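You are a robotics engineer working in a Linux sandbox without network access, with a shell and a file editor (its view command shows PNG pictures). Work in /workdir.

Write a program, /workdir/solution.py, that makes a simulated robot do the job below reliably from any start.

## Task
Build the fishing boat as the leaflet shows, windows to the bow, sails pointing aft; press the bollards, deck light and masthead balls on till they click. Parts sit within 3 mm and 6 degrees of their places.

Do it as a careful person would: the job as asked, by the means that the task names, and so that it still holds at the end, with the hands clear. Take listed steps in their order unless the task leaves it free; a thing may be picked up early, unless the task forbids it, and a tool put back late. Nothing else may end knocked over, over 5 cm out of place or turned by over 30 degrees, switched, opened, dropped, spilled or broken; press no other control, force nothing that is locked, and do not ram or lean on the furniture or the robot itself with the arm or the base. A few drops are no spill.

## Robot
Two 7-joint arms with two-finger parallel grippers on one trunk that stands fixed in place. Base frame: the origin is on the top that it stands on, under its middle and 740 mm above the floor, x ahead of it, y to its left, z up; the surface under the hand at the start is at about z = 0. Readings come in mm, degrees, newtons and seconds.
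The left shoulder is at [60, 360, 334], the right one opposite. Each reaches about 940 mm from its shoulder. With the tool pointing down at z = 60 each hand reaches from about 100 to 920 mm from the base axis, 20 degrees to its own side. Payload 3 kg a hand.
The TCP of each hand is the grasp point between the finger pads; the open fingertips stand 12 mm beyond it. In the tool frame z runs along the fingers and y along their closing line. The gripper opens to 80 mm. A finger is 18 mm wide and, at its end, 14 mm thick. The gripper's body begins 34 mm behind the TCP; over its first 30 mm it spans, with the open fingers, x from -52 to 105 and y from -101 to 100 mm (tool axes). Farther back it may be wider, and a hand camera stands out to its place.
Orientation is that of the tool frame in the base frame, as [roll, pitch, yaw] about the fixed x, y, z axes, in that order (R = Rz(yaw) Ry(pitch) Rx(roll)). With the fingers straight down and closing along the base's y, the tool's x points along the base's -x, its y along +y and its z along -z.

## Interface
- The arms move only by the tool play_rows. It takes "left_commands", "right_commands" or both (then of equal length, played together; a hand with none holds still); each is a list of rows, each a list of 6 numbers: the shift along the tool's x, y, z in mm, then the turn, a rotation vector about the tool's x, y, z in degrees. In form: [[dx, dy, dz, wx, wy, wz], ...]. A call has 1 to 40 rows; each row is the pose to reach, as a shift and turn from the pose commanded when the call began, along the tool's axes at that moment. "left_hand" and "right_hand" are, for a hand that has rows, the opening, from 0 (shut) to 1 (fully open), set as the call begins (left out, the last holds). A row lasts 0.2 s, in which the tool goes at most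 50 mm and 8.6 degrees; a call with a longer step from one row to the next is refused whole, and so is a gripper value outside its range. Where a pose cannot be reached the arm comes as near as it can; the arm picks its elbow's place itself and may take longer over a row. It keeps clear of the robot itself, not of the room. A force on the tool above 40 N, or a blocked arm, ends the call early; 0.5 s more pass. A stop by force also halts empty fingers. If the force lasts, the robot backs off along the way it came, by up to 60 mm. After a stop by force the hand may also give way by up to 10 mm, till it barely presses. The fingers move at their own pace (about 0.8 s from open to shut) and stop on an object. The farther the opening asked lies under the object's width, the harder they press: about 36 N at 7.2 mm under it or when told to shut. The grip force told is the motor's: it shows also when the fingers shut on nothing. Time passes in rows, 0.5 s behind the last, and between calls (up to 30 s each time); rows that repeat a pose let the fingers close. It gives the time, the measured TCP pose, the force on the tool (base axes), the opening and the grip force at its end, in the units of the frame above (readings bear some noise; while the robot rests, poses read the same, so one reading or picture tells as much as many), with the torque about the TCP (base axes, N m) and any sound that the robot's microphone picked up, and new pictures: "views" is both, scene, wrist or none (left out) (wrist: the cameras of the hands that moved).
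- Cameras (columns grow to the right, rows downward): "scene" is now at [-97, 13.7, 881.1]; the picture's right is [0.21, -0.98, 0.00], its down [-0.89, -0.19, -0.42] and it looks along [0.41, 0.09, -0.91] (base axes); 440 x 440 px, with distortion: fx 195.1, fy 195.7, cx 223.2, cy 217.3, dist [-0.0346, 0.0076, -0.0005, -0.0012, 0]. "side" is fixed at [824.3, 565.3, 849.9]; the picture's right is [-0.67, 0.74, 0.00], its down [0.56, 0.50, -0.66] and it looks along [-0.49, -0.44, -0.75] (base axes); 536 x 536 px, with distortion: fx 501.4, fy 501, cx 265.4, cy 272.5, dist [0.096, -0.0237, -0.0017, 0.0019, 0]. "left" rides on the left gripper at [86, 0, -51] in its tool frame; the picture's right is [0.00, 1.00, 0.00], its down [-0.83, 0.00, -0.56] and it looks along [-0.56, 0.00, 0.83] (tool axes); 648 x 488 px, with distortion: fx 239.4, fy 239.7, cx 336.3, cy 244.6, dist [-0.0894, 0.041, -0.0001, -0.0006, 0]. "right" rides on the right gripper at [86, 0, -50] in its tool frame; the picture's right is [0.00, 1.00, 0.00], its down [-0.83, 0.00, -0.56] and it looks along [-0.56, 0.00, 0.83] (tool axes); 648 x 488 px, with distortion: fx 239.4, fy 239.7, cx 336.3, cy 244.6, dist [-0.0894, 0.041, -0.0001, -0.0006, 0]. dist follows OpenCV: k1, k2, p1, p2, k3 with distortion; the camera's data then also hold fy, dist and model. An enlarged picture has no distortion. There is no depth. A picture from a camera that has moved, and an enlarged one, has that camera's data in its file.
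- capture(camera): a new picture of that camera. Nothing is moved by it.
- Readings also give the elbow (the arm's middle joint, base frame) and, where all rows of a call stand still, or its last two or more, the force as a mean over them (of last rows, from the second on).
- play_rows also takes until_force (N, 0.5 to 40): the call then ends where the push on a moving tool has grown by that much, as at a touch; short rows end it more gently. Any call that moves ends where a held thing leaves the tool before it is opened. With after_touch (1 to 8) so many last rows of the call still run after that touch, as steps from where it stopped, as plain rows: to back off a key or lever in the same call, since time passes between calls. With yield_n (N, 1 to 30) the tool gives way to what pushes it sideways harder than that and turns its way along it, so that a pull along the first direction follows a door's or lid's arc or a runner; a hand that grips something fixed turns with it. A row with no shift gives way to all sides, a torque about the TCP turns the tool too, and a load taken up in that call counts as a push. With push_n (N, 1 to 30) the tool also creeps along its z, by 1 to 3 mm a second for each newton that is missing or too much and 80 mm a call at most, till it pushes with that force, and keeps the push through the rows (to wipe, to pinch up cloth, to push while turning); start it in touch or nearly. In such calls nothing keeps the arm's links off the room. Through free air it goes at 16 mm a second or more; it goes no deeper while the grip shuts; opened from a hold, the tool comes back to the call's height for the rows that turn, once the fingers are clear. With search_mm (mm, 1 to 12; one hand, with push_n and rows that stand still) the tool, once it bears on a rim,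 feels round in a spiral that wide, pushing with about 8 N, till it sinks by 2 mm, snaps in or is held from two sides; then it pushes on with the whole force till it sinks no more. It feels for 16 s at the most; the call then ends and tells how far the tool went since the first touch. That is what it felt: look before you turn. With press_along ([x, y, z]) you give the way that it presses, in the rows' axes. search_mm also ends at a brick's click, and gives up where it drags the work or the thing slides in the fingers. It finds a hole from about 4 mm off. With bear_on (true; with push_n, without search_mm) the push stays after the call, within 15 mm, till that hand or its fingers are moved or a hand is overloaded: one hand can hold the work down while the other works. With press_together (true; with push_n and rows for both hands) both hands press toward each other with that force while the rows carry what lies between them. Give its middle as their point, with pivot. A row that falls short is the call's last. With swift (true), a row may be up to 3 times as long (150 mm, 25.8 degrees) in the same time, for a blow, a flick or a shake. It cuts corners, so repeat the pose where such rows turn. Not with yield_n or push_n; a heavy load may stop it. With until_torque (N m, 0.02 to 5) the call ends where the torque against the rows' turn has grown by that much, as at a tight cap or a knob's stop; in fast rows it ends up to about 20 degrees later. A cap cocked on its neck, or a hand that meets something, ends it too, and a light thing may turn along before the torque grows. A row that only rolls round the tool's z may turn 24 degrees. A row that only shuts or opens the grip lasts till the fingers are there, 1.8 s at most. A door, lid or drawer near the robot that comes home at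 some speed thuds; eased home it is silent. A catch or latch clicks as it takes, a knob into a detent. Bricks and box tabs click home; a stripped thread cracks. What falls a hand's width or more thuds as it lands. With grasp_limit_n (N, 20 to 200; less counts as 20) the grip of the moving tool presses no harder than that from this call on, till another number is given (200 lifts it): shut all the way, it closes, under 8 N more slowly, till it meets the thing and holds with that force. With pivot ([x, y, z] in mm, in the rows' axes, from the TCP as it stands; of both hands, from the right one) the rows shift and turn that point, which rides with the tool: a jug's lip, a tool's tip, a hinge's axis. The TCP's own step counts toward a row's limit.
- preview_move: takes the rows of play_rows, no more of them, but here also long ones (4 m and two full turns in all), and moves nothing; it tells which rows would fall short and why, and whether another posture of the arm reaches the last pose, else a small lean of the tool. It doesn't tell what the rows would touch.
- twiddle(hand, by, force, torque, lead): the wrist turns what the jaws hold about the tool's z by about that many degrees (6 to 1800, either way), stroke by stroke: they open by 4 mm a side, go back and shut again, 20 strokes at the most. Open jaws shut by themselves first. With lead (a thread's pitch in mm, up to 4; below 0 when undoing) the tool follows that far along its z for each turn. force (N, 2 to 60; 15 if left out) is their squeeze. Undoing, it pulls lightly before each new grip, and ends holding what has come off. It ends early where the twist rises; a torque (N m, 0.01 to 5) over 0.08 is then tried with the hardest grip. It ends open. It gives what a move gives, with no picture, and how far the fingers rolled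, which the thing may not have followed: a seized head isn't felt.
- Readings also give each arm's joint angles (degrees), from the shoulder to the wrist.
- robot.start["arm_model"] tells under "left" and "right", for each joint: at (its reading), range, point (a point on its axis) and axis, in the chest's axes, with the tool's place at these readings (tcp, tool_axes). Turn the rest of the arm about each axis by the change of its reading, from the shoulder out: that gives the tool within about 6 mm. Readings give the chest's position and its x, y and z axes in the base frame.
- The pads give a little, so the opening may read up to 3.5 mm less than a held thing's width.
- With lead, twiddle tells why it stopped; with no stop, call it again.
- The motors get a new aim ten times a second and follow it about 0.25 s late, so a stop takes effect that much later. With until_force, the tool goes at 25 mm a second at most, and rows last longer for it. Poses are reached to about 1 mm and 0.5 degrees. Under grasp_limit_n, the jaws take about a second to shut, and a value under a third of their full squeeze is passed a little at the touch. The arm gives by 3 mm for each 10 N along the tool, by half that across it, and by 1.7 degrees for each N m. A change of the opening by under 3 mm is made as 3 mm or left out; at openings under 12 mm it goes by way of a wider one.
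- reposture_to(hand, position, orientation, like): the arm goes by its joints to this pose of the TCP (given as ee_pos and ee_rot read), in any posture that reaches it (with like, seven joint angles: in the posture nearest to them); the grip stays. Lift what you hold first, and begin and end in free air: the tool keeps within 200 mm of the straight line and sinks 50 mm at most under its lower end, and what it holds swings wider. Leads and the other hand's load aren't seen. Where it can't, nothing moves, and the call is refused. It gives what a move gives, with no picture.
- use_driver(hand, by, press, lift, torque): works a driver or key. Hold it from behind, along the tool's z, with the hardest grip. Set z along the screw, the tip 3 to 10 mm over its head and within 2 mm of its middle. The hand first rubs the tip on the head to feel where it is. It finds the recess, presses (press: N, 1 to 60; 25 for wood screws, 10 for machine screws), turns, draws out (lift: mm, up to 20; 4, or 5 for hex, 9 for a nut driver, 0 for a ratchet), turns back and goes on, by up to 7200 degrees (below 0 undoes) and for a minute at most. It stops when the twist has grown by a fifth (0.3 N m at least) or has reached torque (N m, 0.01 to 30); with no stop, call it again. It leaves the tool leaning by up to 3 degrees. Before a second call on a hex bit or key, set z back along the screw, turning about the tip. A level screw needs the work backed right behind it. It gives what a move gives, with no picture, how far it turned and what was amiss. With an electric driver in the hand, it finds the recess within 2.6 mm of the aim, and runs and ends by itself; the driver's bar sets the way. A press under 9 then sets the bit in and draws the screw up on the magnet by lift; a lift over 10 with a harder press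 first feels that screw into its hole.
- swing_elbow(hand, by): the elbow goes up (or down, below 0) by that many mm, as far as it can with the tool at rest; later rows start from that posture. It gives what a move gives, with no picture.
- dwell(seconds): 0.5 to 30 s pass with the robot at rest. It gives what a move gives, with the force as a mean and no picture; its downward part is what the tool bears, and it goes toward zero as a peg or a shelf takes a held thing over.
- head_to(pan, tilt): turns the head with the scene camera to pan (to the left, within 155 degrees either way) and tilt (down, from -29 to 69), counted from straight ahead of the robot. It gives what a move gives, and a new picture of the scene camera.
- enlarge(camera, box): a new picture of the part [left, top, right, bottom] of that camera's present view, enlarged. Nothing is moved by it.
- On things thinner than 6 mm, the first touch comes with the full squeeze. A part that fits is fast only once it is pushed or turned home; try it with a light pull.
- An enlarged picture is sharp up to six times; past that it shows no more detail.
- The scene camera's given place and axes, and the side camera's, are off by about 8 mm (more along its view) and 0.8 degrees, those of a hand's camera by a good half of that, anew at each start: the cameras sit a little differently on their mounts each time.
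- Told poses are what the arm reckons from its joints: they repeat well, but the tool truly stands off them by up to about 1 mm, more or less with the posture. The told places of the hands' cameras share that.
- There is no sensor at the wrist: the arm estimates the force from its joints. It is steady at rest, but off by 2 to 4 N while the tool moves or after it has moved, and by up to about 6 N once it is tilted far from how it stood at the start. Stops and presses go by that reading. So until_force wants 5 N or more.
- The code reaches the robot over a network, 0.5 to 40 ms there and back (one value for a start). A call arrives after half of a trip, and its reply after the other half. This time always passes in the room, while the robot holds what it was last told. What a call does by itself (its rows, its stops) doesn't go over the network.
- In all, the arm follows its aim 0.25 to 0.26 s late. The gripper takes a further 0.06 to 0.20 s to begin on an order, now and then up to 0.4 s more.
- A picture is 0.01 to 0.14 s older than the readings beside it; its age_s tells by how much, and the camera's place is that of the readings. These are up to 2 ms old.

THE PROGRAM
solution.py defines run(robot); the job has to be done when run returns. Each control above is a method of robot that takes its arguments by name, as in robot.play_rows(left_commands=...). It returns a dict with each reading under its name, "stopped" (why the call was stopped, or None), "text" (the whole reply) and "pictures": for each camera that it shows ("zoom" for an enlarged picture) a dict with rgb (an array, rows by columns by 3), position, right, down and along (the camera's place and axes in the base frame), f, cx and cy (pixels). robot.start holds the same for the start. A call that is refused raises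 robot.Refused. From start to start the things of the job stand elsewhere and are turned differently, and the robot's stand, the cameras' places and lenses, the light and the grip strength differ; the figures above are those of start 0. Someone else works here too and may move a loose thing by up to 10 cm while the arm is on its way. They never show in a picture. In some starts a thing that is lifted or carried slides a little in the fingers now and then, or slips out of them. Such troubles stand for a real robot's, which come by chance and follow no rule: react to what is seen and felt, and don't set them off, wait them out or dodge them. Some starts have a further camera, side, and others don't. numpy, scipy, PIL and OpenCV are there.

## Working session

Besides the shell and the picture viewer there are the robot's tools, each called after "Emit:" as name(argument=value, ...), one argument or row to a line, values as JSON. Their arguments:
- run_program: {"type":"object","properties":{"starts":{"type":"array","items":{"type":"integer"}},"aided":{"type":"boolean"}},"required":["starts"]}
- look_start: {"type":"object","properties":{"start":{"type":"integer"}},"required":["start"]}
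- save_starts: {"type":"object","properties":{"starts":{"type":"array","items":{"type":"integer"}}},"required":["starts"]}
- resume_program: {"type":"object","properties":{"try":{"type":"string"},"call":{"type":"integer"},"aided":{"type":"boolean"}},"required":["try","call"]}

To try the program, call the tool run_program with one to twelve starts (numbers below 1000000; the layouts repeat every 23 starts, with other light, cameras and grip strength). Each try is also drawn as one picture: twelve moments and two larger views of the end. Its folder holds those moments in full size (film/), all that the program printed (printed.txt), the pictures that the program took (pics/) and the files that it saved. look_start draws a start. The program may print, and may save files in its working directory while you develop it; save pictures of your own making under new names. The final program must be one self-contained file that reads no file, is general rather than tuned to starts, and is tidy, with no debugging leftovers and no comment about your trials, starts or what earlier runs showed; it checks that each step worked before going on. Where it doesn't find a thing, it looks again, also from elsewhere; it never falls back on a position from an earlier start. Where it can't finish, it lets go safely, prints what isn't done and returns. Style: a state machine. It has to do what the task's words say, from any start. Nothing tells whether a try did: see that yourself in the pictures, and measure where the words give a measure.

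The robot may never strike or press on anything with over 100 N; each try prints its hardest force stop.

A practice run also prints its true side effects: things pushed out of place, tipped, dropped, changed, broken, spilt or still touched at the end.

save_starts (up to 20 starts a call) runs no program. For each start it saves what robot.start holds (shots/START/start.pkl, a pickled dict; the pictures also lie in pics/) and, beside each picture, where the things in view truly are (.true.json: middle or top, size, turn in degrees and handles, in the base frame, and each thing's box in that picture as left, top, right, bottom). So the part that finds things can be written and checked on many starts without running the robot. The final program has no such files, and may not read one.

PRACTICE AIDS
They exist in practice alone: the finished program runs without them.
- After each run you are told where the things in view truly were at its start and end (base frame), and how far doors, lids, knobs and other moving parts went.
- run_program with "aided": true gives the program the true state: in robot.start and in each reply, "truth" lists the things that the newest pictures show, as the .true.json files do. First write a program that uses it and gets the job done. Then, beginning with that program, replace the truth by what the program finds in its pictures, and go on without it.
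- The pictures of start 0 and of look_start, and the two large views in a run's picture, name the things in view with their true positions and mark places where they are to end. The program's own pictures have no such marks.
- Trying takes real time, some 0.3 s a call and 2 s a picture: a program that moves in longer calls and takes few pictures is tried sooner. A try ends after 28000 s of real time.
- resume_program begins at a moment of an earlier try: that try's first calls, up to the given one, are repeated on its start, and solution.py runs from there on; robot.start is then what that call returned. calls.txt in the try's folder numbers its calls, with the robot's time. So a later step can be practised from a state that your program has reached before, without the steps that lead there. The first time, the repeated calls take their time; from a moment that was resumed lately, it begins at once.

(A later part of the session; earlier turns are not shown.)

View /workdir/v/a.png

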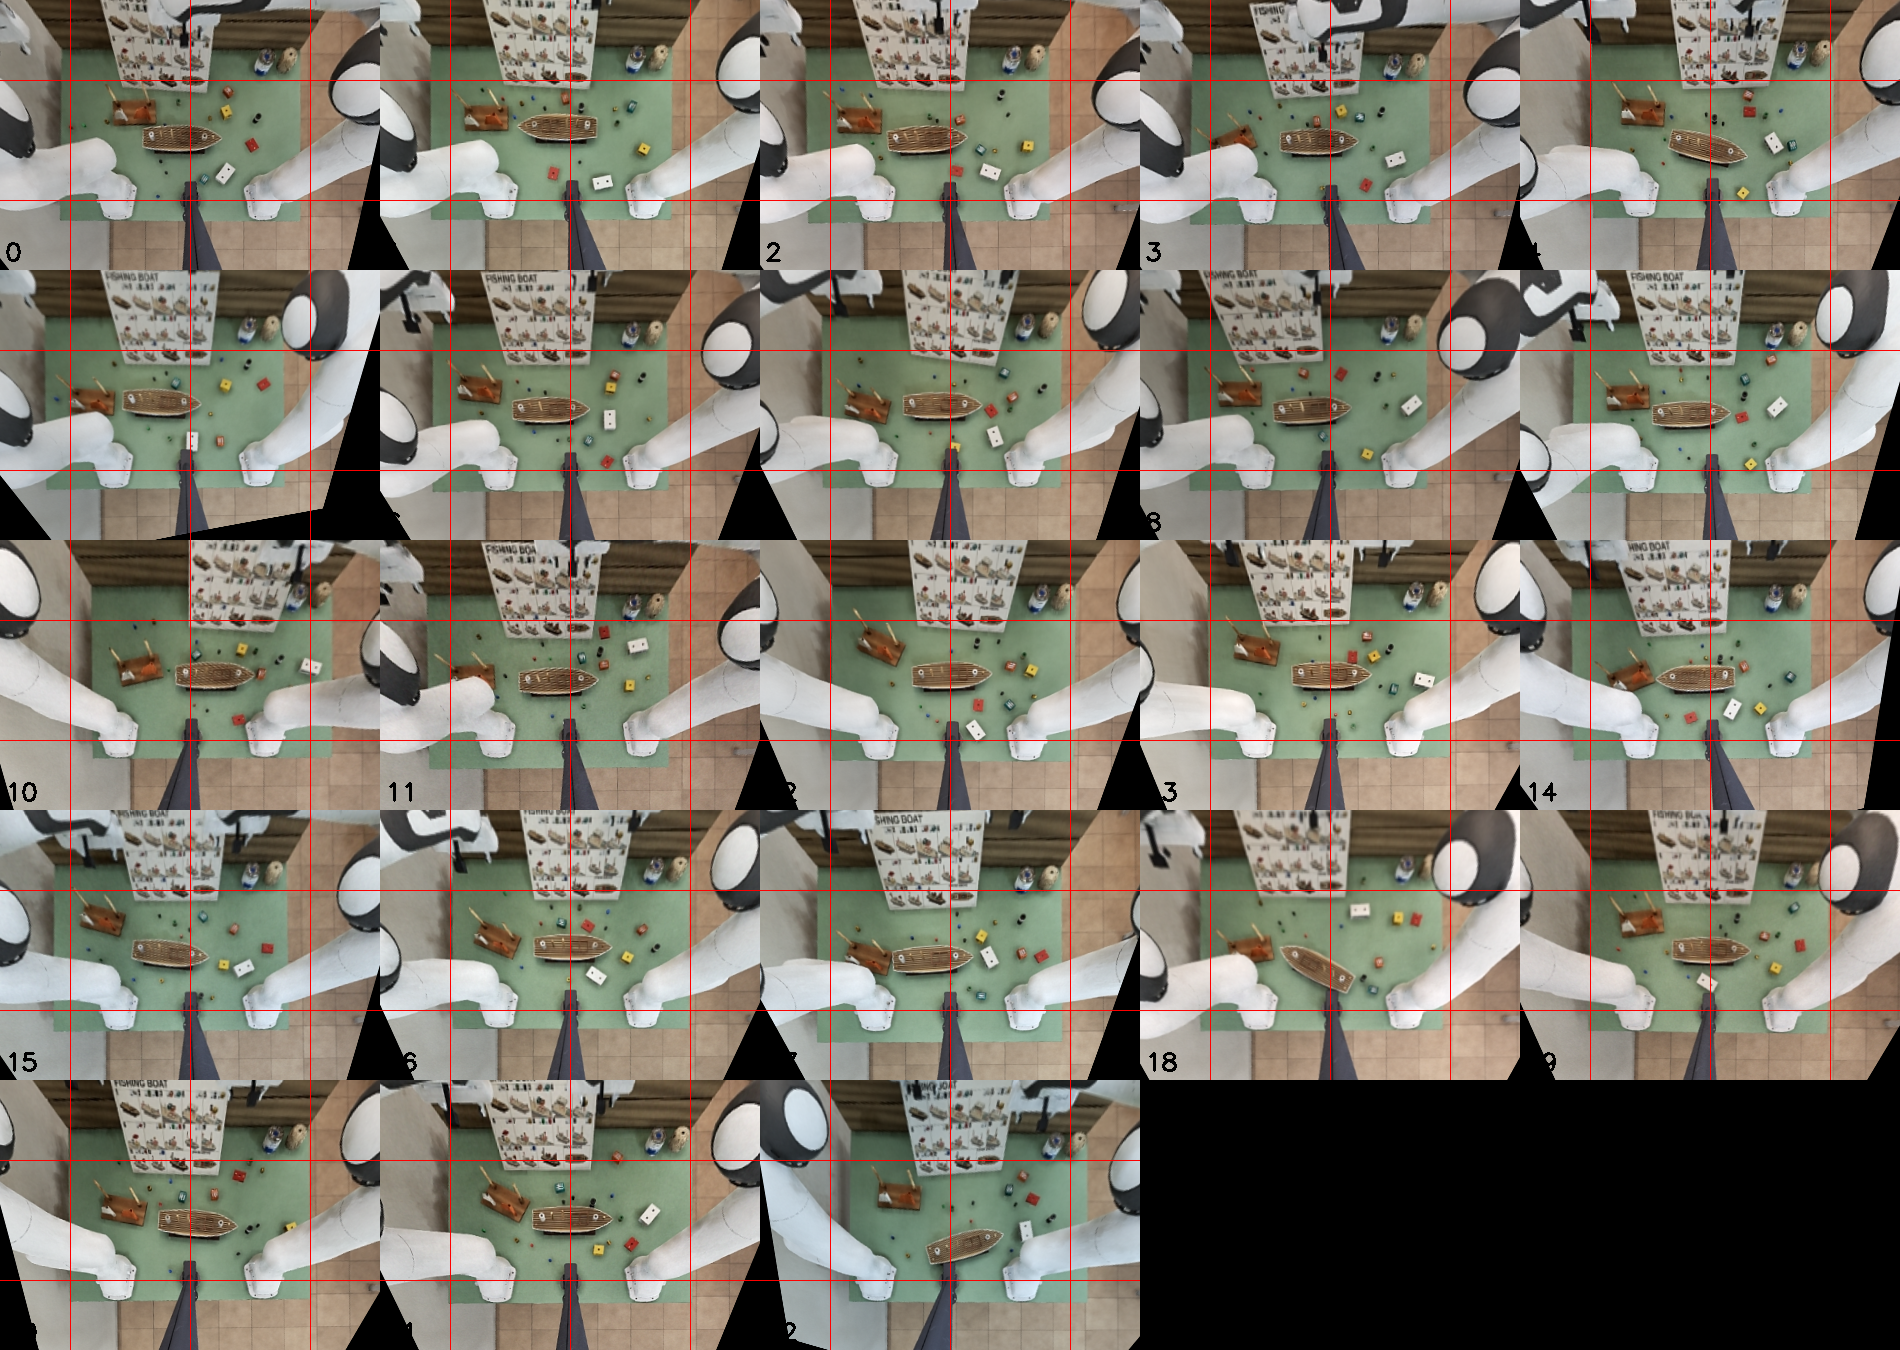

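```bash
cd /workdir/src; cat > d_arm.py <<'E'
# ---------------------------------------------------------------- the arms' kinematics

UPPER_ARM = np.array([82.5, 0.0, 316.0])
FOREARM = np.array([-82.5, 0.0, 384.0])
WRIST_TO_TOOL = np.array([-88.0, 0.0, 207.0])
CAMERA_PLACE = np.array([86.0, 0.0, -51.0])
CAMERA_ANGLE = 34.0
FINGERS_DOWN = np.diag([-1.0, 1.0, -1.0])


def turns(axis, degrees):
    """Rotation matrices about the y (1) or z (2) axis for an array of angles."""
    angle = np.radians(degrees)
    out = np.zeros(angle.shape + (3, 3))
    a, b = (axis + 1) % 3, (axis + 2) % 3
    out[..., axis, axis] = 1
    out[..., a, a] = out[..., b, b] = np.cos(angle)
    out[..., b, a], out[..., a, b] = np.sin(angle), -np.sin(angle)
    return out


def tool_pose(xyz, yaw, tilt=0.0):
    """The tool with its fingers down, turned about the vertical; a positive tilt lifts its camera."""
    return frame(xyz, yaw) @ frame(rotation=FINGERS_DOWN @ spin([0, tilt, 0]))


class Arm:
    """Forward and inverse kinematics of one arm; joint angles in degrees, one posture to a row."""

    def __init__(self, name, start):
        model = start["arm_model"][name]
        self.name = name
        self.side = np.sign(model["axis"][0][2])
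        self.shoulder = np.round(np.add(start["chest position"], model["point"][0]))
        self.low, self.high = np.array(model["range"], float).T

    def links(self, q):
        """Axes (n, 7, 3, 3) and origins (n, 7, 3) of the links behind the seven joints; the last is the tool."""
        q = np.atleast_2d(q)
        axes = [turns(2, self.side * q[:, 0])]
        for k in range(1, 7):
            axes.append(axes[-1] @ (turns(1, q[:, k]) if k % 2 else turns(2, self.side * q[:, k])))
        shoulder = np.tile(self.shoulder, (len(q), 1))
        elbow = shoulder + axes[2] @ UPPER_ARM
        wrist = elbow + axes[3] @ FOREARM
        origins = [shoulder, shoulder, shoulder, elbow, wrist, wrist, wrist + axes[5] @ WRIST_TO_TOOL]
        return np.stack(axes, 1), np.stack(origins, 1)

    def tool(self, q):
        axes, origins = self.links(q)
        return frame(origins[0, 6], rotation=axes[0, 6])

    def slack(self, q):
        """How far the joint nearest to an end is from it."""
        return np.minimum(q - self.low, self.high - q).min(-1)

    def postures(self, poses, step=4.0):
        """All postures for the tool poses, the last joint taken in steps: (index of the pose, posture)."""
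        last = np.arange(self.low[6] + step, self.high[6], step)
        index = np.repeat(np.arange(len(poses)), len(last))
        q7 = np.tile(last, len(poses))
        axes6 = poses[index, :3, :3] @ turns(2, -self.side * q7)
        reach = poses[index, :3, 3] - axes6 @ WRIST_TO_TOOL - self.shoulder
        upper, fore = np.linalg.norm(UPPER_ARM), np.linalg.norm(FOREARM)
        crook = math.degrees(math.atan2(UPPER_ARM[0], UPPER_ARM[2]) - math.atan2(FOREARM[0], FOREARM[2]))
        with np.errstate(invalid="ignore"):
            q4 = crook + np.degrees(np.arccos((np.sum(reach ** 2, 1) - upper ** 2 - fore ** 2) / (2 * upper * fore)))
            in4 = turns(1, -q4) @ UPPER_ARM + FOREARM
            in6 = np.einsum("nij,ni->nj", axes6, reach)
            roll = np.degrees(np.arcsin(-in6[:, 1] / in4[:, 0]))
        found = []
        for q5 in (roll, wrap(180 - roll)):
            q6 = np.degrees(np.arctan2(in4[:, 0] * np.cos(np.radians(q5)), in4[:, 2]) - np.arctan2(in6[:, 0], in6[:, 2]))
            axes3 = axes6 @ turns(1, -q6) @ turns(2, -q5) @ turns(1, -q4)
            for way in (1, -1):
                q1 = np.degrees(np.arctan2(way * axes3[:, 1, 2], way * axes3[:, 0, 2]))
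                q2 = way * np.degrees(np.arccos(np.clip(axes3[:, 2, 2], -1, 1)))
                q3 = np.degrees(np.arctan2(way * axes3[:, 2, 1], -way * axes3[:, 2, 0]))
                found.append(np.c_[self.side * q1, q2, self.side * q3, q4, self.side * q5, wrap(q6 - 70) + 70, q7])
        found = np.concatenate(found)
        possible = self.slack(found) > 0
        return np.tile(index, 4)[possible], found[possible]

    def follow(self, q, poses):
        """The postures that the least joint motion leads to, from q to nearby poses; NaN where there is none."""
        q = np.array(q, float, ndmin=2)
        for _ in range(5):
            axes, origins = self.links(q)
            tool = origins[:, 6]
            spins = np.stack([axes[:, k, :, 1] if k % 2 else self.side * axes[:, k, :, 2] for k in range(7)], 1)
            jacobian = np.concatenate([np.cross(spins, tool[:, None] - origins), 200 * spins], 2).transpose(0, 2, 1)
            miss = np.c_[poses[..., :3, 3] - tool,
                         100 * np.cross(axes[:, 6], poses[..., :3, :3], axisa=-2, axisb=-2).sum(1)]
            damped = jacobian @ jacobian.transpose(0, 2, 1) + 25 * np.eye(6)
            q = q + np.degrees(np.einsum("nij,ni->nj", jacobian, np.linalg.solve(damped, miss[..., None])[..., 0]))
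        q[~(np.linalg.norm(miss, axis=1) < 1.0)] = np.nan
        return q

E
cd ../dev; python3 - <<'E'
from geo import *
exec(open('/workdir/src/d_arm.py').read())
import pickle,time
st=pickle.load(open('/workdir/shots/0/start.pkl','rb'))
for h in('left','right'):
    a=Arm(h,st); q=np.array(st['arm_model'][h]['at']); T=a.tool(q); print(h,T.round(3),st[h+'_ee_pos'],a.links(q)[1][0,3],st[h+'_elbow'])
    t=time.time(); i,Q=a.postures(T[None]); print(len(Q),time.time()-t,max(np.abs(a.tool(x)-T).max() for x in Q))
    print(a.follow(q,shifted(T,[-20,20,0])).round(1))
a=Arm('right',st); q=np.array(st['arm_model']['right']['at']);T=a.tool(q)
for k in range(1,6): q=a.follow(q,shifted(T,[-20*k,20*k,0]))
print(q.round(1),'real [44.9, 6.1, 11.7, 111.0, -1.5, 63.1, 57.2]')
import glob
for f in sorted(glob.glob('/workdir/runs/006_start0/*_1.pkl'))[:6]:
    s=pickle.load(open(f,'rb'))['state']; print((a.tool(np.array(s['right_joint angles']))[:3,3]-s['right_ee_pos']).round(2))
for yaw in range(0,360,45):
    for p in ([166,-383,12],[217,-316,15]):
        i,Q=a.postures(tool_pose(p,yaw)[None]); 
        if len(Q): b=np.argmax(a.slack(Q)); print(yaw,p,len(Q),Q[b].round(0),a.slack(Q).max().round(1))
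E
```

```text
left [[-1.00000e+00 -1.00000e-03  1.00000e-03  4.21244e+02]
 [-1.00000e-03  1.00000e+00  1.00000e-03  5.57602e+02]
 [-1.00000e-03  1.00000e-03 -1.00000e+00  3.45097e+02]
 [ 0.00000e+00  0.00000e+00  0.00000e+00  1.00000e+00]] [421.5, 557.6, 345.2] [ 10.74572184 334.95823837 655.8837931 ] [11.1, 335.0, 655.9]
52 0.0006527900695800781 3.410605131648481e-13
[[-29.4 -25.7  -2.9 142.9  -1.4  62.7 -31.3]]
right [[-1.00000e+00 -1.00000e-03 -1.00000e-03  4.84176e+02]
 [-1.00000e-03  1.00000e+00 -0.00000e+00  2.39900e+01]
 [ 1.00000e-03 -0.00000e+00 -1.00000e+00  3.31966e+02]
 [ 0.00000e+00  0.00000e+00  0.00000e+00  1.00000e+00]] [484.0, 23.9, 331.9] [ 139.40528588 -290.42059247  643.05623537] [139.1, -290.0, 643.0]
44 0.0005662441253662109 7.958078640513122e-13
[[ 39.1   4.1   6.  113.4  -0.5  62.5  45.3]]
[[ 45.3   6.1  11.3 111.   -1.3  63.1  57.1]] real [44.9, 6.1, 11.7, 111.0, -1.5, 63.1, 57.2]
[ 0.17 -0.23 -0.06]
[-0.26 -0.34 -0.33]
[-0.33  0.06 -0.3 ]
[ 0.39 -0.05 -0.09]
[ 0.23 -0.17  0.13]
[ 0.1  -0.36 -0.27]
0 [166, -383, 12] 4 [  16.   18.  -11.  173.  162.   10. -157.] 1.3
0 [217, -316, 15] 36 [  34.   18.   -5.  165.  155.    3. -125.] 8.8
45 [166, -383, 12] 12 [ -41.   18.   11.  173. -162.   11.   87.] 1.2
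45 [217, -316, 15] 46 [  35.   18.   -5.  165.  154.    3. -169.] 8.7
90 [166, -383, 12] 6 [ -40.   18.   10.  173. -162.   10.   43.] 1.3
90 [217, -316, 15] 44 [  -2.   18.    4.  165. -155.    3.   67.] 8.7
135 [166, -383, 12] 8 [ 15.  18. -10. 173. 163.  10.  67.] 1.3
135 [217, -316, 15] 32 [  -4.   18.    5.  165. -153.    4.   19.] 8.6
180 [166, -383, 12] 10 [ 16.  18. -11. 173. 162.  10.  23.] 1.3
180 [217, -316, 15] 49 [ 34.  18.  -5. 165. 155.   3.  55.] 8.8
225 [166, -383, 12] 12 [ -41.   18.   11.  173. -162.   11.  -93.] 1.2
225 [217, -316, 15] 48 [  -3.   18.    5.  165. -155.    3.  -69.] 8.8
270 [166, -383, 12] 10 [ -40.   18.   10.  173. -162.   10. -137.] 1.3
270 [217, -316, 15] 50 [  -2.   18.    4.  165. -155.    3. -113.] 8.7
315 [166, -383, 12] 8 [  15.   18.  -10.  173.  163.   10. -113.] 1.3
315 [217, -316, 15] 46 [  -4.   18.    5.  165. -153.    4. -161.] 8.6
```

```bash
cd /workdir; cat > dev/x4.py <<'E'
import time
def run(robot):
    x=X(robot); A={h:Arm(h,robot.start) for h in('left','right')}
    def rep(h,q):
        T=A[h].tool(np.array(q,float)); t0=x.r['time']; q0=np.array(x.r[h+'_joint angles'])
        try:
            x.r=robot.reposture_to(hand=h,position=[float(v) for v in T[:3,3]],orientation=[float(v) for v in Rot.from_matrix(T[:3,:3]).as_euler('xyz',degrees=True)],like=[float(v) for v in q])
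            print('REP',h,'dq',np.round(np.array(q)-q0),'t',round(x.r['time']-t0,1),'err',np.round(np.array(x.r[h+'_joint angles'])-q,1),np.round(x.pose(h)[0]-T[:3,3],1),x.r['stopped'],x.r['text'].split('time:')[0][:200], x.r[h+'_ft_force'])
        except robot.Refused as e: print('REFUSED',h,np.round(q),e)
    def best(h,T,near=None):
        i,Q=A[h].postures(T[None],2); c=-np.minimum(A[h].slack(Q),25)+.1*np.abs(Q[:,2])+.05*np.abs(Q[:,4]) if near is None else np.abs(Q-near).sum(1)
        return Q[np.argmin(c)]
    rep('left',best('left',tool_pose([400,380,350],0)))
    rep('right',best('right',tool_pose([400,-380,350],0)))
    x.cap('side','s0'); x.zoom('side',[200,0,400,200],'s0z')
    rep('right',best('right',tool_pose([300,-100,250],180,0)))
    x.cap('right','r0'); x.zoom_at('right',[0,0,80],2.5,'r0z'); x.cap('side','s1')
    rep('right',best('right',tool_pose([250,-160,170],140,-30)))
    x.cap('right','r1'); x.zoom_at('right',[0,0,80],2,'r1z')
    rep('right',best('right',tool_pose([400,-380,350],0)))
    rep('left',best('left',tool_pose([200,200,220],-120,-30)))
    x.cap('left','l0'); x.zoom_at('left',[0,0,80],2,'l0z'); x.zoom_at('left',[60,-360,150],2.5,'l0b')
    rep('left',best('left',tool_pose([420,60,260],-120,-30)))
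    x.cap('left','l1'); x.zoom_at('left',[60,-360,150],2.5,'l1b')
    rep('right',[16,0,-11,150,100,40,23])
    rep('right',[16,8,-11,165,160,15,23])
    x.cap('left','l2'); x.zoom_at('left',[120,-360,200],2.2,'l2b'); x.zoom('side',[0,0,268,268],'s2')
    x.r=robot.dwell(seconds=1); print(x.r['text'])
    rep('right',[-70,-20,0,100,0,80,0])
    x.cap('left','l3');x.zoom_at('left',[60,-360,150],2.5,'l3b')
    rep('left',best('left',tool_pose([300,-330,200],-170,-20)))
    x.cap('left','l4'); x.zoom('side',[0,0,400,400],'s3')
    rep('left',best('left',tool_pose([400,380,350],0)))
    rep('right',best('right',tool_pose([400,-380,350],0)))
    q=np.array(x.r['right_joint angles'])
    for d in (1,5,20): q=q+d*np.array([1,0,0,0,0,0,0]); rep('right',q)
    q=q+np.array([0,0,0,0,0,0,-200]); rep('right',q)
    x.zoom('right',[150,290,520,488],'f80')
    for w in (40,15,0):
        x.play('right',[[0]*6]*3,w); print(w,x.r['time'],x.r['right_grip_width'],x.r['right_grip_force']); x.zoom('right',[240,290,430,433],f'f{w}')
E
cat src/head.py src/a_geometry.py src/d_arm.py dev/x_lib.py dev/x4.py > solution.py
```

```text
(no output)
```

Emit:
run_program(
  starts=[0],
)

```text
start 0: the program crashed; ended at 13 s after 12 calls; force stops 0; side effects: none; picture: runs/007_start0/film.png
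truly, at the start (base frame, mm): boat hull middle [285.0, 40.0, 68.0], turned -90.0 degrees; deckhouse middle [132.0, -169.0, 13.0], turned -37.0 degrees; wheelhouse middle [432.0, -172.0, 16.0], turned -67.0 degrees; cabin roof middle [278.0, -305.0, 8.0], turned -59.0 degrees; red side lamp middle [362.0, 593.0, 9.0], turned -5.0 degrees; green side lamp middle [371.0, 528.0, 9.0], turned -174.0 degrees; smokestack middle [400.0, -322.0, 23.0], turned 97.0 degrees; teal fish load middle [105.0, -67.0, 12.0], turned -122.0 degrees; orange fish load middle [537.0, -183.0, 12.0], turned 130.0 degrees; winch drum middle [486.0, 61.0, 11.0], turned 165.0 degrees; mast middle [474.0, 205.0, 82.0], turned -88.0 degrees; orange sail middle [403.0, 239.0, 54.0], turned -88.0 degrees; mast middle [469.0, 355.0, 82.0], turned -88.0 degrees; white sail middle [399.0, 342.0, 48.0], turned -88.0 degrees; mast collar middle [390.0, 416.0, 8.0], turned -80.0 degrees; deck light middle [410.0, -94.0, 8.0], turned 17.0 degrees
truly, at the end (base frame, mm): boat hull middle [285.0, 40.0, 68.0], turned -90.0 degrees; deckhouse middle [132.0, -169.0, 13.0], turned -37.0 degrees; wheelhouse middle [432.0, -172.0, 16.0], turned -67.0 degrees; cabin roof middle [278.0, -305.0, 8.0], turned -59.0 degrees; red side lamp middle [362.0, 593.0, 9.0], turned -5.0 degrees; green side lamp middle [371.0, 528.0, 9.0], turned -174.0 degrees; smokestack middle [400.0, -322.0, 23.0], turned 97.0 degrees; teal fish load middle [105.0, -67.0, 12.0], turned -122.0 degrees; orange fish load middle [537.0, -183.0, 12.0], turned 130.0 degrees; winch drum middle [486.0, 61.0, 11.0], turned 165.0 degrees; mast middle [474.0, 205.0, 82.0], turned -88.0 degrees; orange sail middle [403.0, 239.0, 54.0],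 turned -88.0 degrees; mast middle [469.0, 355.0, 82.0], turned -88.0 degrees; white sail middle [399.0, 342.0, 48.0], turned -88.0 degrees; mast collar middle [390.0, 416.0, 8.0], turned -80.0 degrees; deck light middle [410.0, -94.0, 8.0], turned 17.0 degrees
REP left dq [ 25. -14.   0.  10.  -0.   4.  25.] t 1.5 err [-0.  -0.1  0.1 -0.  -0.1 -0.1  0.2] [ 0.4 -0.4  0.3] None  [-0.2, 1.4, 0.3]
REP right dq [-40. -43.  -5.  39.  -0.   4. -45.] t 2.1 err [-0.   0.   0.  -0.1  0.   0.2 -0.1] [-0.3 -0.4  0.4] None  [2.0, 1.2, 1.7]
REP right dq [  49.   11.    1.    8.    1.  -19. -130.] t 3.9 err [ 0.6  0.  -0.4 -0.1 -0.6  0.2  0.7] [-0.4  0.3  0.1] None  [-0.2, 0.4, 0.7]
REP right dq [-16.   3.   2.  11.  40.   2.  -5.] t 1.8 err [ 1.  -0.1 -1.1  0.1 -0.4 -0.4  0.4] [0.5 0.1 0.2] None  [-0.5, 1.4, 2.8]
REP right dq [-35. -14.  -1. -19. -39.  17. 134.] t 4.0 err [-0.1  0.   0.  -0.   0.   0.1 -0.1] [ 0.1  0.1 -0.3] None  [-0.3, -0.6, -0.3]
Traceback (most recent call last):
  File "solution.py", line 369, in run
    rep('left',best('left',tool_pose([200,200,220],-120,-30)))
               ~~~~^^^^^^^^^^^^^^^^^^^^^^^^^^^^^^^^^^^^^^^^^^
  File "solution.py", line 360, in best
    return Q[np.argmin(c)]
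             ~~~~~~~~~^^^
ValueError: attempt to get argmin of an empty sequence
```

```bash
cd /workdir; R=$(ls -d runs/* | tail -1); grep -v "^left_\|^right_" $R/printed.txt | cut -c1-260
```

```text
REP left dq [ 25. -14.   0.  10.  -0.   4.  25.] t 1.5 err [-0.  -0.1  0.1 -0.  -0.1 -0.1  0.2] [ 0.4 -0.4  0.3] None  [-0.2, 1.4, 0.3]
REP right dq [-40. -43.  -5.  39.  -0.   4. -45.] t 2.1 err [-0.   0.   0.  -0.1  0.   0.2 -0.1] [-0.3 -0.4  0.4] None  [2.0, 1.2, 1.7]
REP right dq [  49.   11.    1.    8.    1.  -19. -130.] t 3.9 err [ 0.6  0.  -0.4 -0.1 -0.6  0.2  0.7] [-0.4  0.3  0.1] None  [-0.2, 0.4, 0.7]
REP right dq [-16.   3.   2.  11.  40.   2.  -5.] t 1.8 err [ 1.  -0.1 -1.1  0.1 -0.4 -0.4  0.4] [0.5 0.1 0.2] None  [-0.5, 1.4, 2.8]
REP right dq [-35. -14.  -1. -19. -39.  17. 134.] t 4.0 err [-0.1  0.   0.  -0.   0.   0.1 -0.1] [ 0.1  0.1 -0.3] None  [-0.3, -0.6, -0.3]
Traceback (most recent call last):
  File "solution.py", line 369, in run
    rep('left',best('left',tool_pose([200,200,220],-120,-30)))
               ~~~~^^^^^^^^^^^^^^^^^^^^^^^^^^^^^^^^^^^^^^^^^^
  File "solution.py", line 360, in best
    return Q[np.argmin(c)]
             ~~~~~~~~~^^^
ValueError: attempt to get argmin of an empty sequence
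```

```bash
cd /workdir; sed -i 's/tool_pose(\[200,200,220\],-120,-30)/tool_pose([260,120,220],-130,-15)/; s/tool_pose(\[300,-330,200\],-170,-20)/tool_pose([340,-300,200],-170,0)/' dev/x4.py
cat src/head.py src/a_geometry.py src/d_arm.py dev/x_lib.py dev/x4.py > solution.py; cd dev; python3 - <<'E'
from geo import *
exec(open('/workdir/src/d_arm.py').read())
import pickle
st=pickle.load(open('/workdir/shots/0/start.pkl','rb')); a=Arm('left',st)
for T in (tool_pose([260,120,220],-130,-15),tool_pose([420,60,260],-120,-30),tool_pose([340,-300,200],-170,0)): print(len(a.postures(T[None])[1]))
E
```

```text
45
50
28
```

Emit:
run_program(
  starts=[0],
  aided=true,
)

```text
start 0: the program ran to its end; ended at 51 s after 44 calls; force stops 0; side effects: none; picture: runs/008_start0/film.png
truly, at the start (base frame, mm): boat hull middle [285.0, 40.0, 68.0], turned -90.0 degrees; deckhouse middle [132.0, -169.0, 13.0], turned -37.0 degrees; wheelhouse middle [432.0, -172.0, 16.0], turned -67.0 degrees; cabin roof middle [278.0, -305.0, 8.0], turned -59.0 degrees; red side lamp middle [362.0, 593.0, 9.0], turned -5.0 degrees; green side lamp middle [371.0, 528.0, 9.0], turned -174.0 degrees; smokestack middle [400.0, -322.0, 23.0], turned 97.0 degrees; teal fish load middle [105.0, -67.0, 12.0], turned -122.0 degrees; orange fish load middle [537.0, -183.0, 12.0], turned 130.0 degrees; winch drum middle [486.0, 61.0, 11.0], turned 165.0 degrees; mast middle [474.0, 205.0, 82.0], turned -88.0 degrees; orange sail middle [403.0, 239.0, 54.0], turned -88.0 degrees; mast middle [469.0, 355.0, 82.0], turned -88.0 degrees; white sail middle [399.0, 342.0, 48.0], turned -88.0 degrees; mast collar middle [390.0, 416.0, 8.0], turned -80.0 degrees; deck light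 middle [410.0, -94.0, 8.0], turned 17.0 degrees
truly, at the end (base frame, mm): boat hull middle [285.0, 40.0, 68.0], turned -90.0 degrees; deckhouse middle [132.0, -169.0, 13.0], turned -37.0 degrees; wheelhouse middle [432.0, -172.0, 16.0], turned -67.0 degrees; cabin roof middle [278.0, -305.0, 8.0], turned -59.0 degrees; red side lamp middle [362.0, 593.0, 9.0], turned -5.0 degrees; green side lamp middle [371.0, 528.0, 9.0], turned -174.0 degrees; smokestack middle [400.0, -322.0, 23.0], turned 97.0 degrees; teal fish load middle [105.0, -67.0, 12.0], turned -122.0 degrees; orange fish load middle [537.0, -183.0, 12.0], turned 130.0 degrees; winch drum middle [486.0, 61.0, 11.0], turned 165.0 degrees; mast middle [474.0, 205.0, 82.0], turned -88.0 degrees; orange sail middle [403.0, 239.0, 54.0], turned -88.0 degrees; mast middle [469.0, 355.0, 82.0], turned -88.0 degrees; white sail middle [399.0, 342.0, 48.0], turned -88.0 degrees; mast collar middle [390.0, 416.0, 8.0], turned -80.0 degrees; deck light middle [410.0, -94.0, 8.0], turned 17.0 degrees
2 -0.   0. ] [-0.3 -0.2 -0.1] None  [0.8, -0.6, 0.7]
REP left dq [ 47.   5.   1.  17.  22. -22. -98.] t 3.0 err [ 0.8 -0.2 -0.8  0.2 -0.7 -0.3  0.6] [-0.1 -0.   0. ] None  [0.7, 1.4, 0.6]
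REP left dq [ -2.  26. -11. -30.  16.   8. -13.] t 1.9 err [-0.9  0.1  0.9 -0.1 -0.1  0.2  0. ] [ 0.2  0.2 -0.3] None  [-1.1, 1.4, 1.5]
REP right dq [ 19.  39. -10.  -2. 100. -27.  26.] t 3.2 err [-5.2  0.   5.2  0.1  0.3  0.1 -0.3] [-0.4 -0.3 -0.4] None  [-0.6, 1.0, 1.0]
REP right dq [  5.   8.  -5.  15.  60. -25.   0.] t 2.2 err [-4.3  0.   3.6  0.   0.9  0.1 -1.5] [-0.2  0.2 -0.6] None  [1.6, -1.4, 0.0]
time: 25.2
left_ee_pos: [419.8, 59.9, 259.9]
left_ee_rot: [-180.0, 29.8, 59.9]
left_ft_force: [-1.0, 1.3, 1.2]
left_mean force: [-0.95, 1.26, 1.15]
left_torque: [-0.1, -0.13, 0.07]
left_grip_width: 80.0
left_grip_force: 0.2
left_joint angles: [42.0, -7.1, -10.7, 139.9, 36.9, 52.7, -112.9]
left_elbow: [101.1, 344.1, 658.0]
right_ee_pos: [313.9, -355.7, 40.2]
right_ee_rot: [-175.0, -21.2, 1.8]
right_ft_force: [1.6, -1.3, 0.0]
right_mean force: [1.59, -1.31, 0.01]
right_torque: [0.09, 0.21, -0.08]
right_grip_width: 80.0
right_grip_force: 0.0
right_joint angles: [11.7, 8.0, -7.3, 164.9, 160.6, 15.1, 21.6]
right_elbow: [185.2, -345.0, 635.8]
chest position: [0.2, -0.0, 334.1]
chest axes: [[1.0, 0.0, 0.0], [0.0, 1.0, 0.0], [0.0, 0.0, 1.0]]
head pan, tilt: [12.3, 65.4]
REP right dq [ -82.  -28.    7.  -65. -161.   65.  -22.] t 4.5 err [ 1.6  0.  -1.3  0.  -0.3  0.1  0.2] [-0.7 -0.3 -0.3] None  [-0.5, 2.2, -2.0]
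REP left dq [ 25.  45.  11. -56. -37.   6.  10.] t 2.4 err [-0.9  0.2  1.3 -0.3 -1.2  0.3  0.8] [-0.3 -0.3 -0.3] None  [1.3, 0.5, 0.1]
REP left dq [-69. -76.  -2.  68.   1.   8.  99.] t 3.2 err [ 0.2 -0.2 -0.2  0.2 -0.1 -0.2  0. ] [-0.2  0.2 -0.4] None  [1.0, -0.6, 1.8]
REP right dq [ 66. -19.   1.  52.  -0. -13.  -3.] t 2.7 err [-0.  -0.1 -0.1  0.1  0.1 -0.1 -0.1] [-0.1 -0.2 -0.6] None  [-0.4, 1.1, -0.2]
REP right dq [1. 0. 0. 0. 0. 0. 0.] t 0.7 err [-0.5  0.   0.4 -0.1  0.3  0.1 -0.1] [-0.2 -0.3  0.2] None  [0.2, -0.7, -0.9]
REP right dq [ 6.  0. -0.  0. -0. -0.  0.] t 0.9 err [-0.3  0.   0.3  0.   0.1  0.  -0.1] [0.1 0.2 0.2] None  [-0.7, -0.4, 2.2]
REP right dq [20.  0. -0.  0. -0.  0.  0.] t 1.3 err [ 0.5  0.  -0.4  0.  -0.3  0.   0.2] [0.1 0.  0. ] None  [1.0, -1.5, -0.3]
REP right dq [  -0.    0.    0.    0.    0.    0. -200.] t 5.5 err [ 2.2 -0.1 -2.   0.1 -1.3 -0.1  1.1] [-0.1 -0.2 -0.2] None  [-0.4, -0.2, 2.0]
40 48.0 40.0 0.0
15 49.6 15.0 0.1
0 51.0 0.0 28.1
```

```bash
cd /workdir; R=$(ls -d runs/* | tail -1); grep -v "^left_\|^right_" $R/printed.txt | cut -c1-260 | head -12
```

```text
REP left dq [ 25. -14.   0.  10.  -0.   4.  25.] t 1.5 err [-0.1 -0.2  0.2  0.2  0.  -0.1  0.2] [-0.3 -0.7  0.1] None  [-0.6, 1.5, 0.3]
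REP right dq [-40. -43.  -5.  39.  -0.   4. -45.] t 1.9 err [-0.1  0.   0.  -0.   0.1  0.1 -0.3] [-0.3 -0.4  0.1] None  [2.1, 1.2, 1.7]
REP right dq [  50.   11.    1.    8.    1.  -19. -130.] t 3.9 err [ 0.9 -0.1 -0.8  0.1 -0.8  0.1  0.7] [-0.5 -0.1  0.1] None  [-0.3, 0.4, 1.2]
REP right dq [-16.   3.   2.  11.  40.   2.  -5.] t 1.9 err [ 0.9  0.2 -0.9  0.  -0.3 -0.4  0.4] [ 0.5  0.1 -0.4] None  [-0.1, 1.9, 3.3]
REP right dq [-35. -14.  -1. -19. -40.  17. 134.] t 4.0 err [-0.2 -0.1  0.1  0.1  0.2 -0.   0. ] [-0.3 -0.2 -0.1] None  [0.8, -0.6, 0.7]
REP left dq [ 47.   5.   1.  17.  22. -22. -98.] t 3.0 err [ 0.8 -0.2 -0.8  0.2 -0.7 -0.3  0.6] [-0.1 -0.   0. ] None  [0.7, 1.4, 0.6]
REP left dq [ -2.  26. -11. -30.  16.   8. -13.] t 1.9 err [-0.9  0.1  0.9 -0.1 -0.1  0.2  0. ] [ 0.2  0.2 -0.3] None  [-1.1, 1.4, 1.5]
REP right dq [ 19.  39. -10.  -2. 100. -27.  26.] t 3.2 err [-5.2  0.   5.2  0.1  0.3  0.1 -0.3] [-0.4 -0.3 -0.4] None  [-0.6, 1.0, 1.0]
REP right dq [  5.   8.  -5.  15.  60. -25.   0.] t 2.2 err [-4.3  0.   3.6  0.   0.9  0.1 -1.5] [-0.2  0.2 -0.6] None  [1.6, -1.4, 0.0]
time: 25.2
chest position: [0.2, -0.0, 334.1]
chest axes: [[1.0, 0.0, 0.0], [0.0, 1.0, 0.0], [0.0, 0.0, 1.0]]
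```

```bash
cd /workdir; ls; ls src dev runs; cat src/head.py src/a_geometry.py
```

```text
dev
mont.py
pics
runs
shots
solution.py
src
start0
v
dev:
cal0.py
cal0_right.npy
g_hull.py
g_out.py
g_parts.py
geo.py
off.py
t_table.py
x1.py
x2.py
x3.py
x4.py
x_lib.py

runs:
003_start0
004_start0
005_start0
006_start0
007_start0
008_start0

src:
a_geometry.py
b_vision.py
d_arm.py
head.py
import itertools
import math

import cv2
import numpy as np
from scipy import ndimage
from scipy.spatial.transform import Rotation

# ---------------------------------------------------------------- geometry

UP = np.array([0.0, 0.0, 1.0])


def frame(xyz=(0, 0, 0), yaw=0.0, rotation=None):
    """A 4x4 pose from a position and a yaw in degrees, or a rotation matrix."""
    pose = np.eye(4)
    c, s = math.cos(math.radians(yaw)), math.sin(math.radians(yaw))
    pose[:3, :3] = [[c, -s, 0], [s, c, 0], [0, 0, 1]] if rotation is None else rotation
    pose[:3, 3] = xyz
    return pose


def spin(degrees):
    """The rotation matrix of a rotation vector."""
    return Rotation.from_rotvec(degrees, degrees=True).as_matrix()


def spin_of(rotation):
    """The rotation vector of a rotation matrix or pose."""
    return Rotation.from_matrix(rotation[:3, :3]).as_rotvec(degrees=True)


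def nudge(six):
    """The pose made of a shift and a rotation vector."""
    return frame(six[:3], rotation=spin(six[3:6]))


def shifted(pose, by):
    """The pose moved along the base axes."""
    return frame(by) @ pose


def inverse(pose):
    return frame(-pose[:3, 3] @ pose[:3, :3], rotation=pose[:3, :3].T)


def carry(pose, points):
    """Points taken from a pose's own axes into its parent's."""
    return np.asarray(points, float) @ pose[:3, :3].T + pose[:3, 3]


def unit(vectors):
    vectors = np.asarray(vectors, float)
    return vectors / np.maximum(np.linalg.norm(vectors, axis=-1, keepdims=True), 1e-9)


def wrap(degrees, period=360.0):
    return (degrees + period / 2) % period - period / 2


def yaw_of(pose):
    return math.degrees(math.atan2(pose[1, 0], pose[0, 0]))


def lean_of(pose):
    """The angle between a pose's z axis and the vertical."""
    return math.degrees(math.acos(np.clip(pose[2, 2], -1, 1)))


def gap(a, b):
    """The distance between the origins of two poses."""
    return float(np.linalg.norm(a[:3, 3] - b[:3, 3]))


def grid(*axes):
    return np.stack(np.meshgrid(*axes, indexing="ij"), -1).reshape(-1, len(axes))


def span(reach, step):
    """Values from -reach to reach that include zero."""
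    count = int(math.ceil(reach / step - 1e-9))
    return np.arange(-count, count + 1) * float(step)


def circle(radius, z, x=0.0, y=0.0, count=32):
    angle = np.arange(count) * 2 * math.pi / count
    return np.c_[x + radius * np.cos(angle), y + radius * np.sin(angle), np.full(count, float(z))]


def rectangle(length, width, z, x=0.0, y=0.0):
    return np.array([[x + a * length / 2, y + b * width / 2, z] for a, b in ((1, 1), (-1, 1), (-1, -1), (1, -1))])


def lathe(profile, x=0.0, y=0.0):
    """A convex solid of revolution, as a stack of rings, from (radius, z) pairs."""
    return np.array([circle(radius, z, x, y) for radius, z in profile])


def block(length, width, bottom, top, x=0.0, y=0.0):
    return np.array([rectangle(length, width, bottom, x, y), rectangle(length, width, top, x, y)])


class Shape:
    """Convex solids (stacks of rings) and closed lines drawn on them, with the edges that a camera may see."""

    def __init__(self, solids, marks=(), step=1.5, plain=()):
        self.planes, self.bounds = [], []
        edges = []
        for rings in solids:
            edges.append(self._add_solid(rings))
        for rings in plain:
            self._add_solid(rings)
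        for line in marks:
            nothing = np.zeros_like(line)
            edges.append((line, np.roll(line, -1, 0), nothing, nothing))
        start, end, face_a, face_b = (np.concatenate(column) for column in zip(*edges))
        count = self.samples(np.linalg.norm(end - start, axis=1), step)
        edge = np.repeat(np.arange(len(start)), count)
        along = np.concatenate([(np.arange(n) + 0.5) / n for n in count])
        self.points = start[edge] + along[:, None] * (end - start)[edge]
        self.tangents = unit(end - start)[edge]
        self.face_a, self.face_b = face_a[edge], face_b[edge]
        self.crease = np.sum(self.face_a * self.face_b, 1) < math.cos(math.radians(40))

    @staticmethod
    def samples(lengths, step):
        return np.maximum(1, np.round(lengths / step)).astype(int)

    def _add_solid(self, rings):
        ahead = np.roll(rings, -1, 1)
        middle = rings.mean((0, 1))
        sides = unit(np.cross(ahead[1:] - rings[:-1], rings[1:] - ahead[:-1]))
        sides *= np.sign(np.sum(sides * (rings[1:] - middle), -1, keepdims=True))
        cap = unit(np.cross(rings[0] - rings[0].mean(0), ahead[0] - rings[0].mean(0)).sum(0))
        cap = np.tile(cap * np.sign(cap @ (rings[-1, 0] - rings[0, 0])), (1, rings.shape[1], 1))
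        normals = np.concatenate([sides.reshape(-1, 3), -cap[0, :1], cap[0, :1]])
        corners = rings.reshape(-1, 3)
        self.planes.append((normals, (corners @ normals.T).max(0)))
        self.bounds.append((middle, np.linalg.norm(corners - middle, axis=1).max()))
        faces = np.concatenate([-cap, sides, cap])
        pairs = ((rings, rings[:-1]), (ahead, rings[1:]), (faces[:-1], np.roll(sides, 1, 1)), (faces[1:], sides))
        return [np.concatenate([a.reshape(-1, 3), b.reshape(-1, 3)]) for a, b in pairs]

    def outline(self, eye):
        """Indices of the edge points that are a rim or a crease from this eye (in the shape's axes)."""
        rays = eye - self.points
        a, b = np.sum(rays * self.face_a, 1), np.sum(rays * self.face_b, 1)
        return np.flatnonzero((a * b < 0) | (self.crease & (a >= 0) & (b >= 0)))

    def hides(self, eye, points, margin=-0.15):
        """Which points lie behind or inside the shape, grown by the margin."""
        hidden = np.zeros(len(points), bool)
        rays = eye - points
        directions = unit(rays)
        for (normals, offsets), (middle, radius) in zip(self.planes, self.bounds):
            miss = np.linalg.norm(np.cross(middle - points, directions), axis=1)
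            near = np.flatnonzero((miss < radius + abs(margin)) & ~hidden)
            if len(near):
                rate = rays[near] @ normals.T
                rate[np.abs(rate) < 1e-9] = 1e-9
                reach = (offsets + margin - points[near] @ normals.T) / rate
                enters = np.where(rate < 0, reach, 0).max(1).clip(0)
                hidden[near] = enters < np.where(rate > 0, reach, 1).min(1)
        return hidden
```

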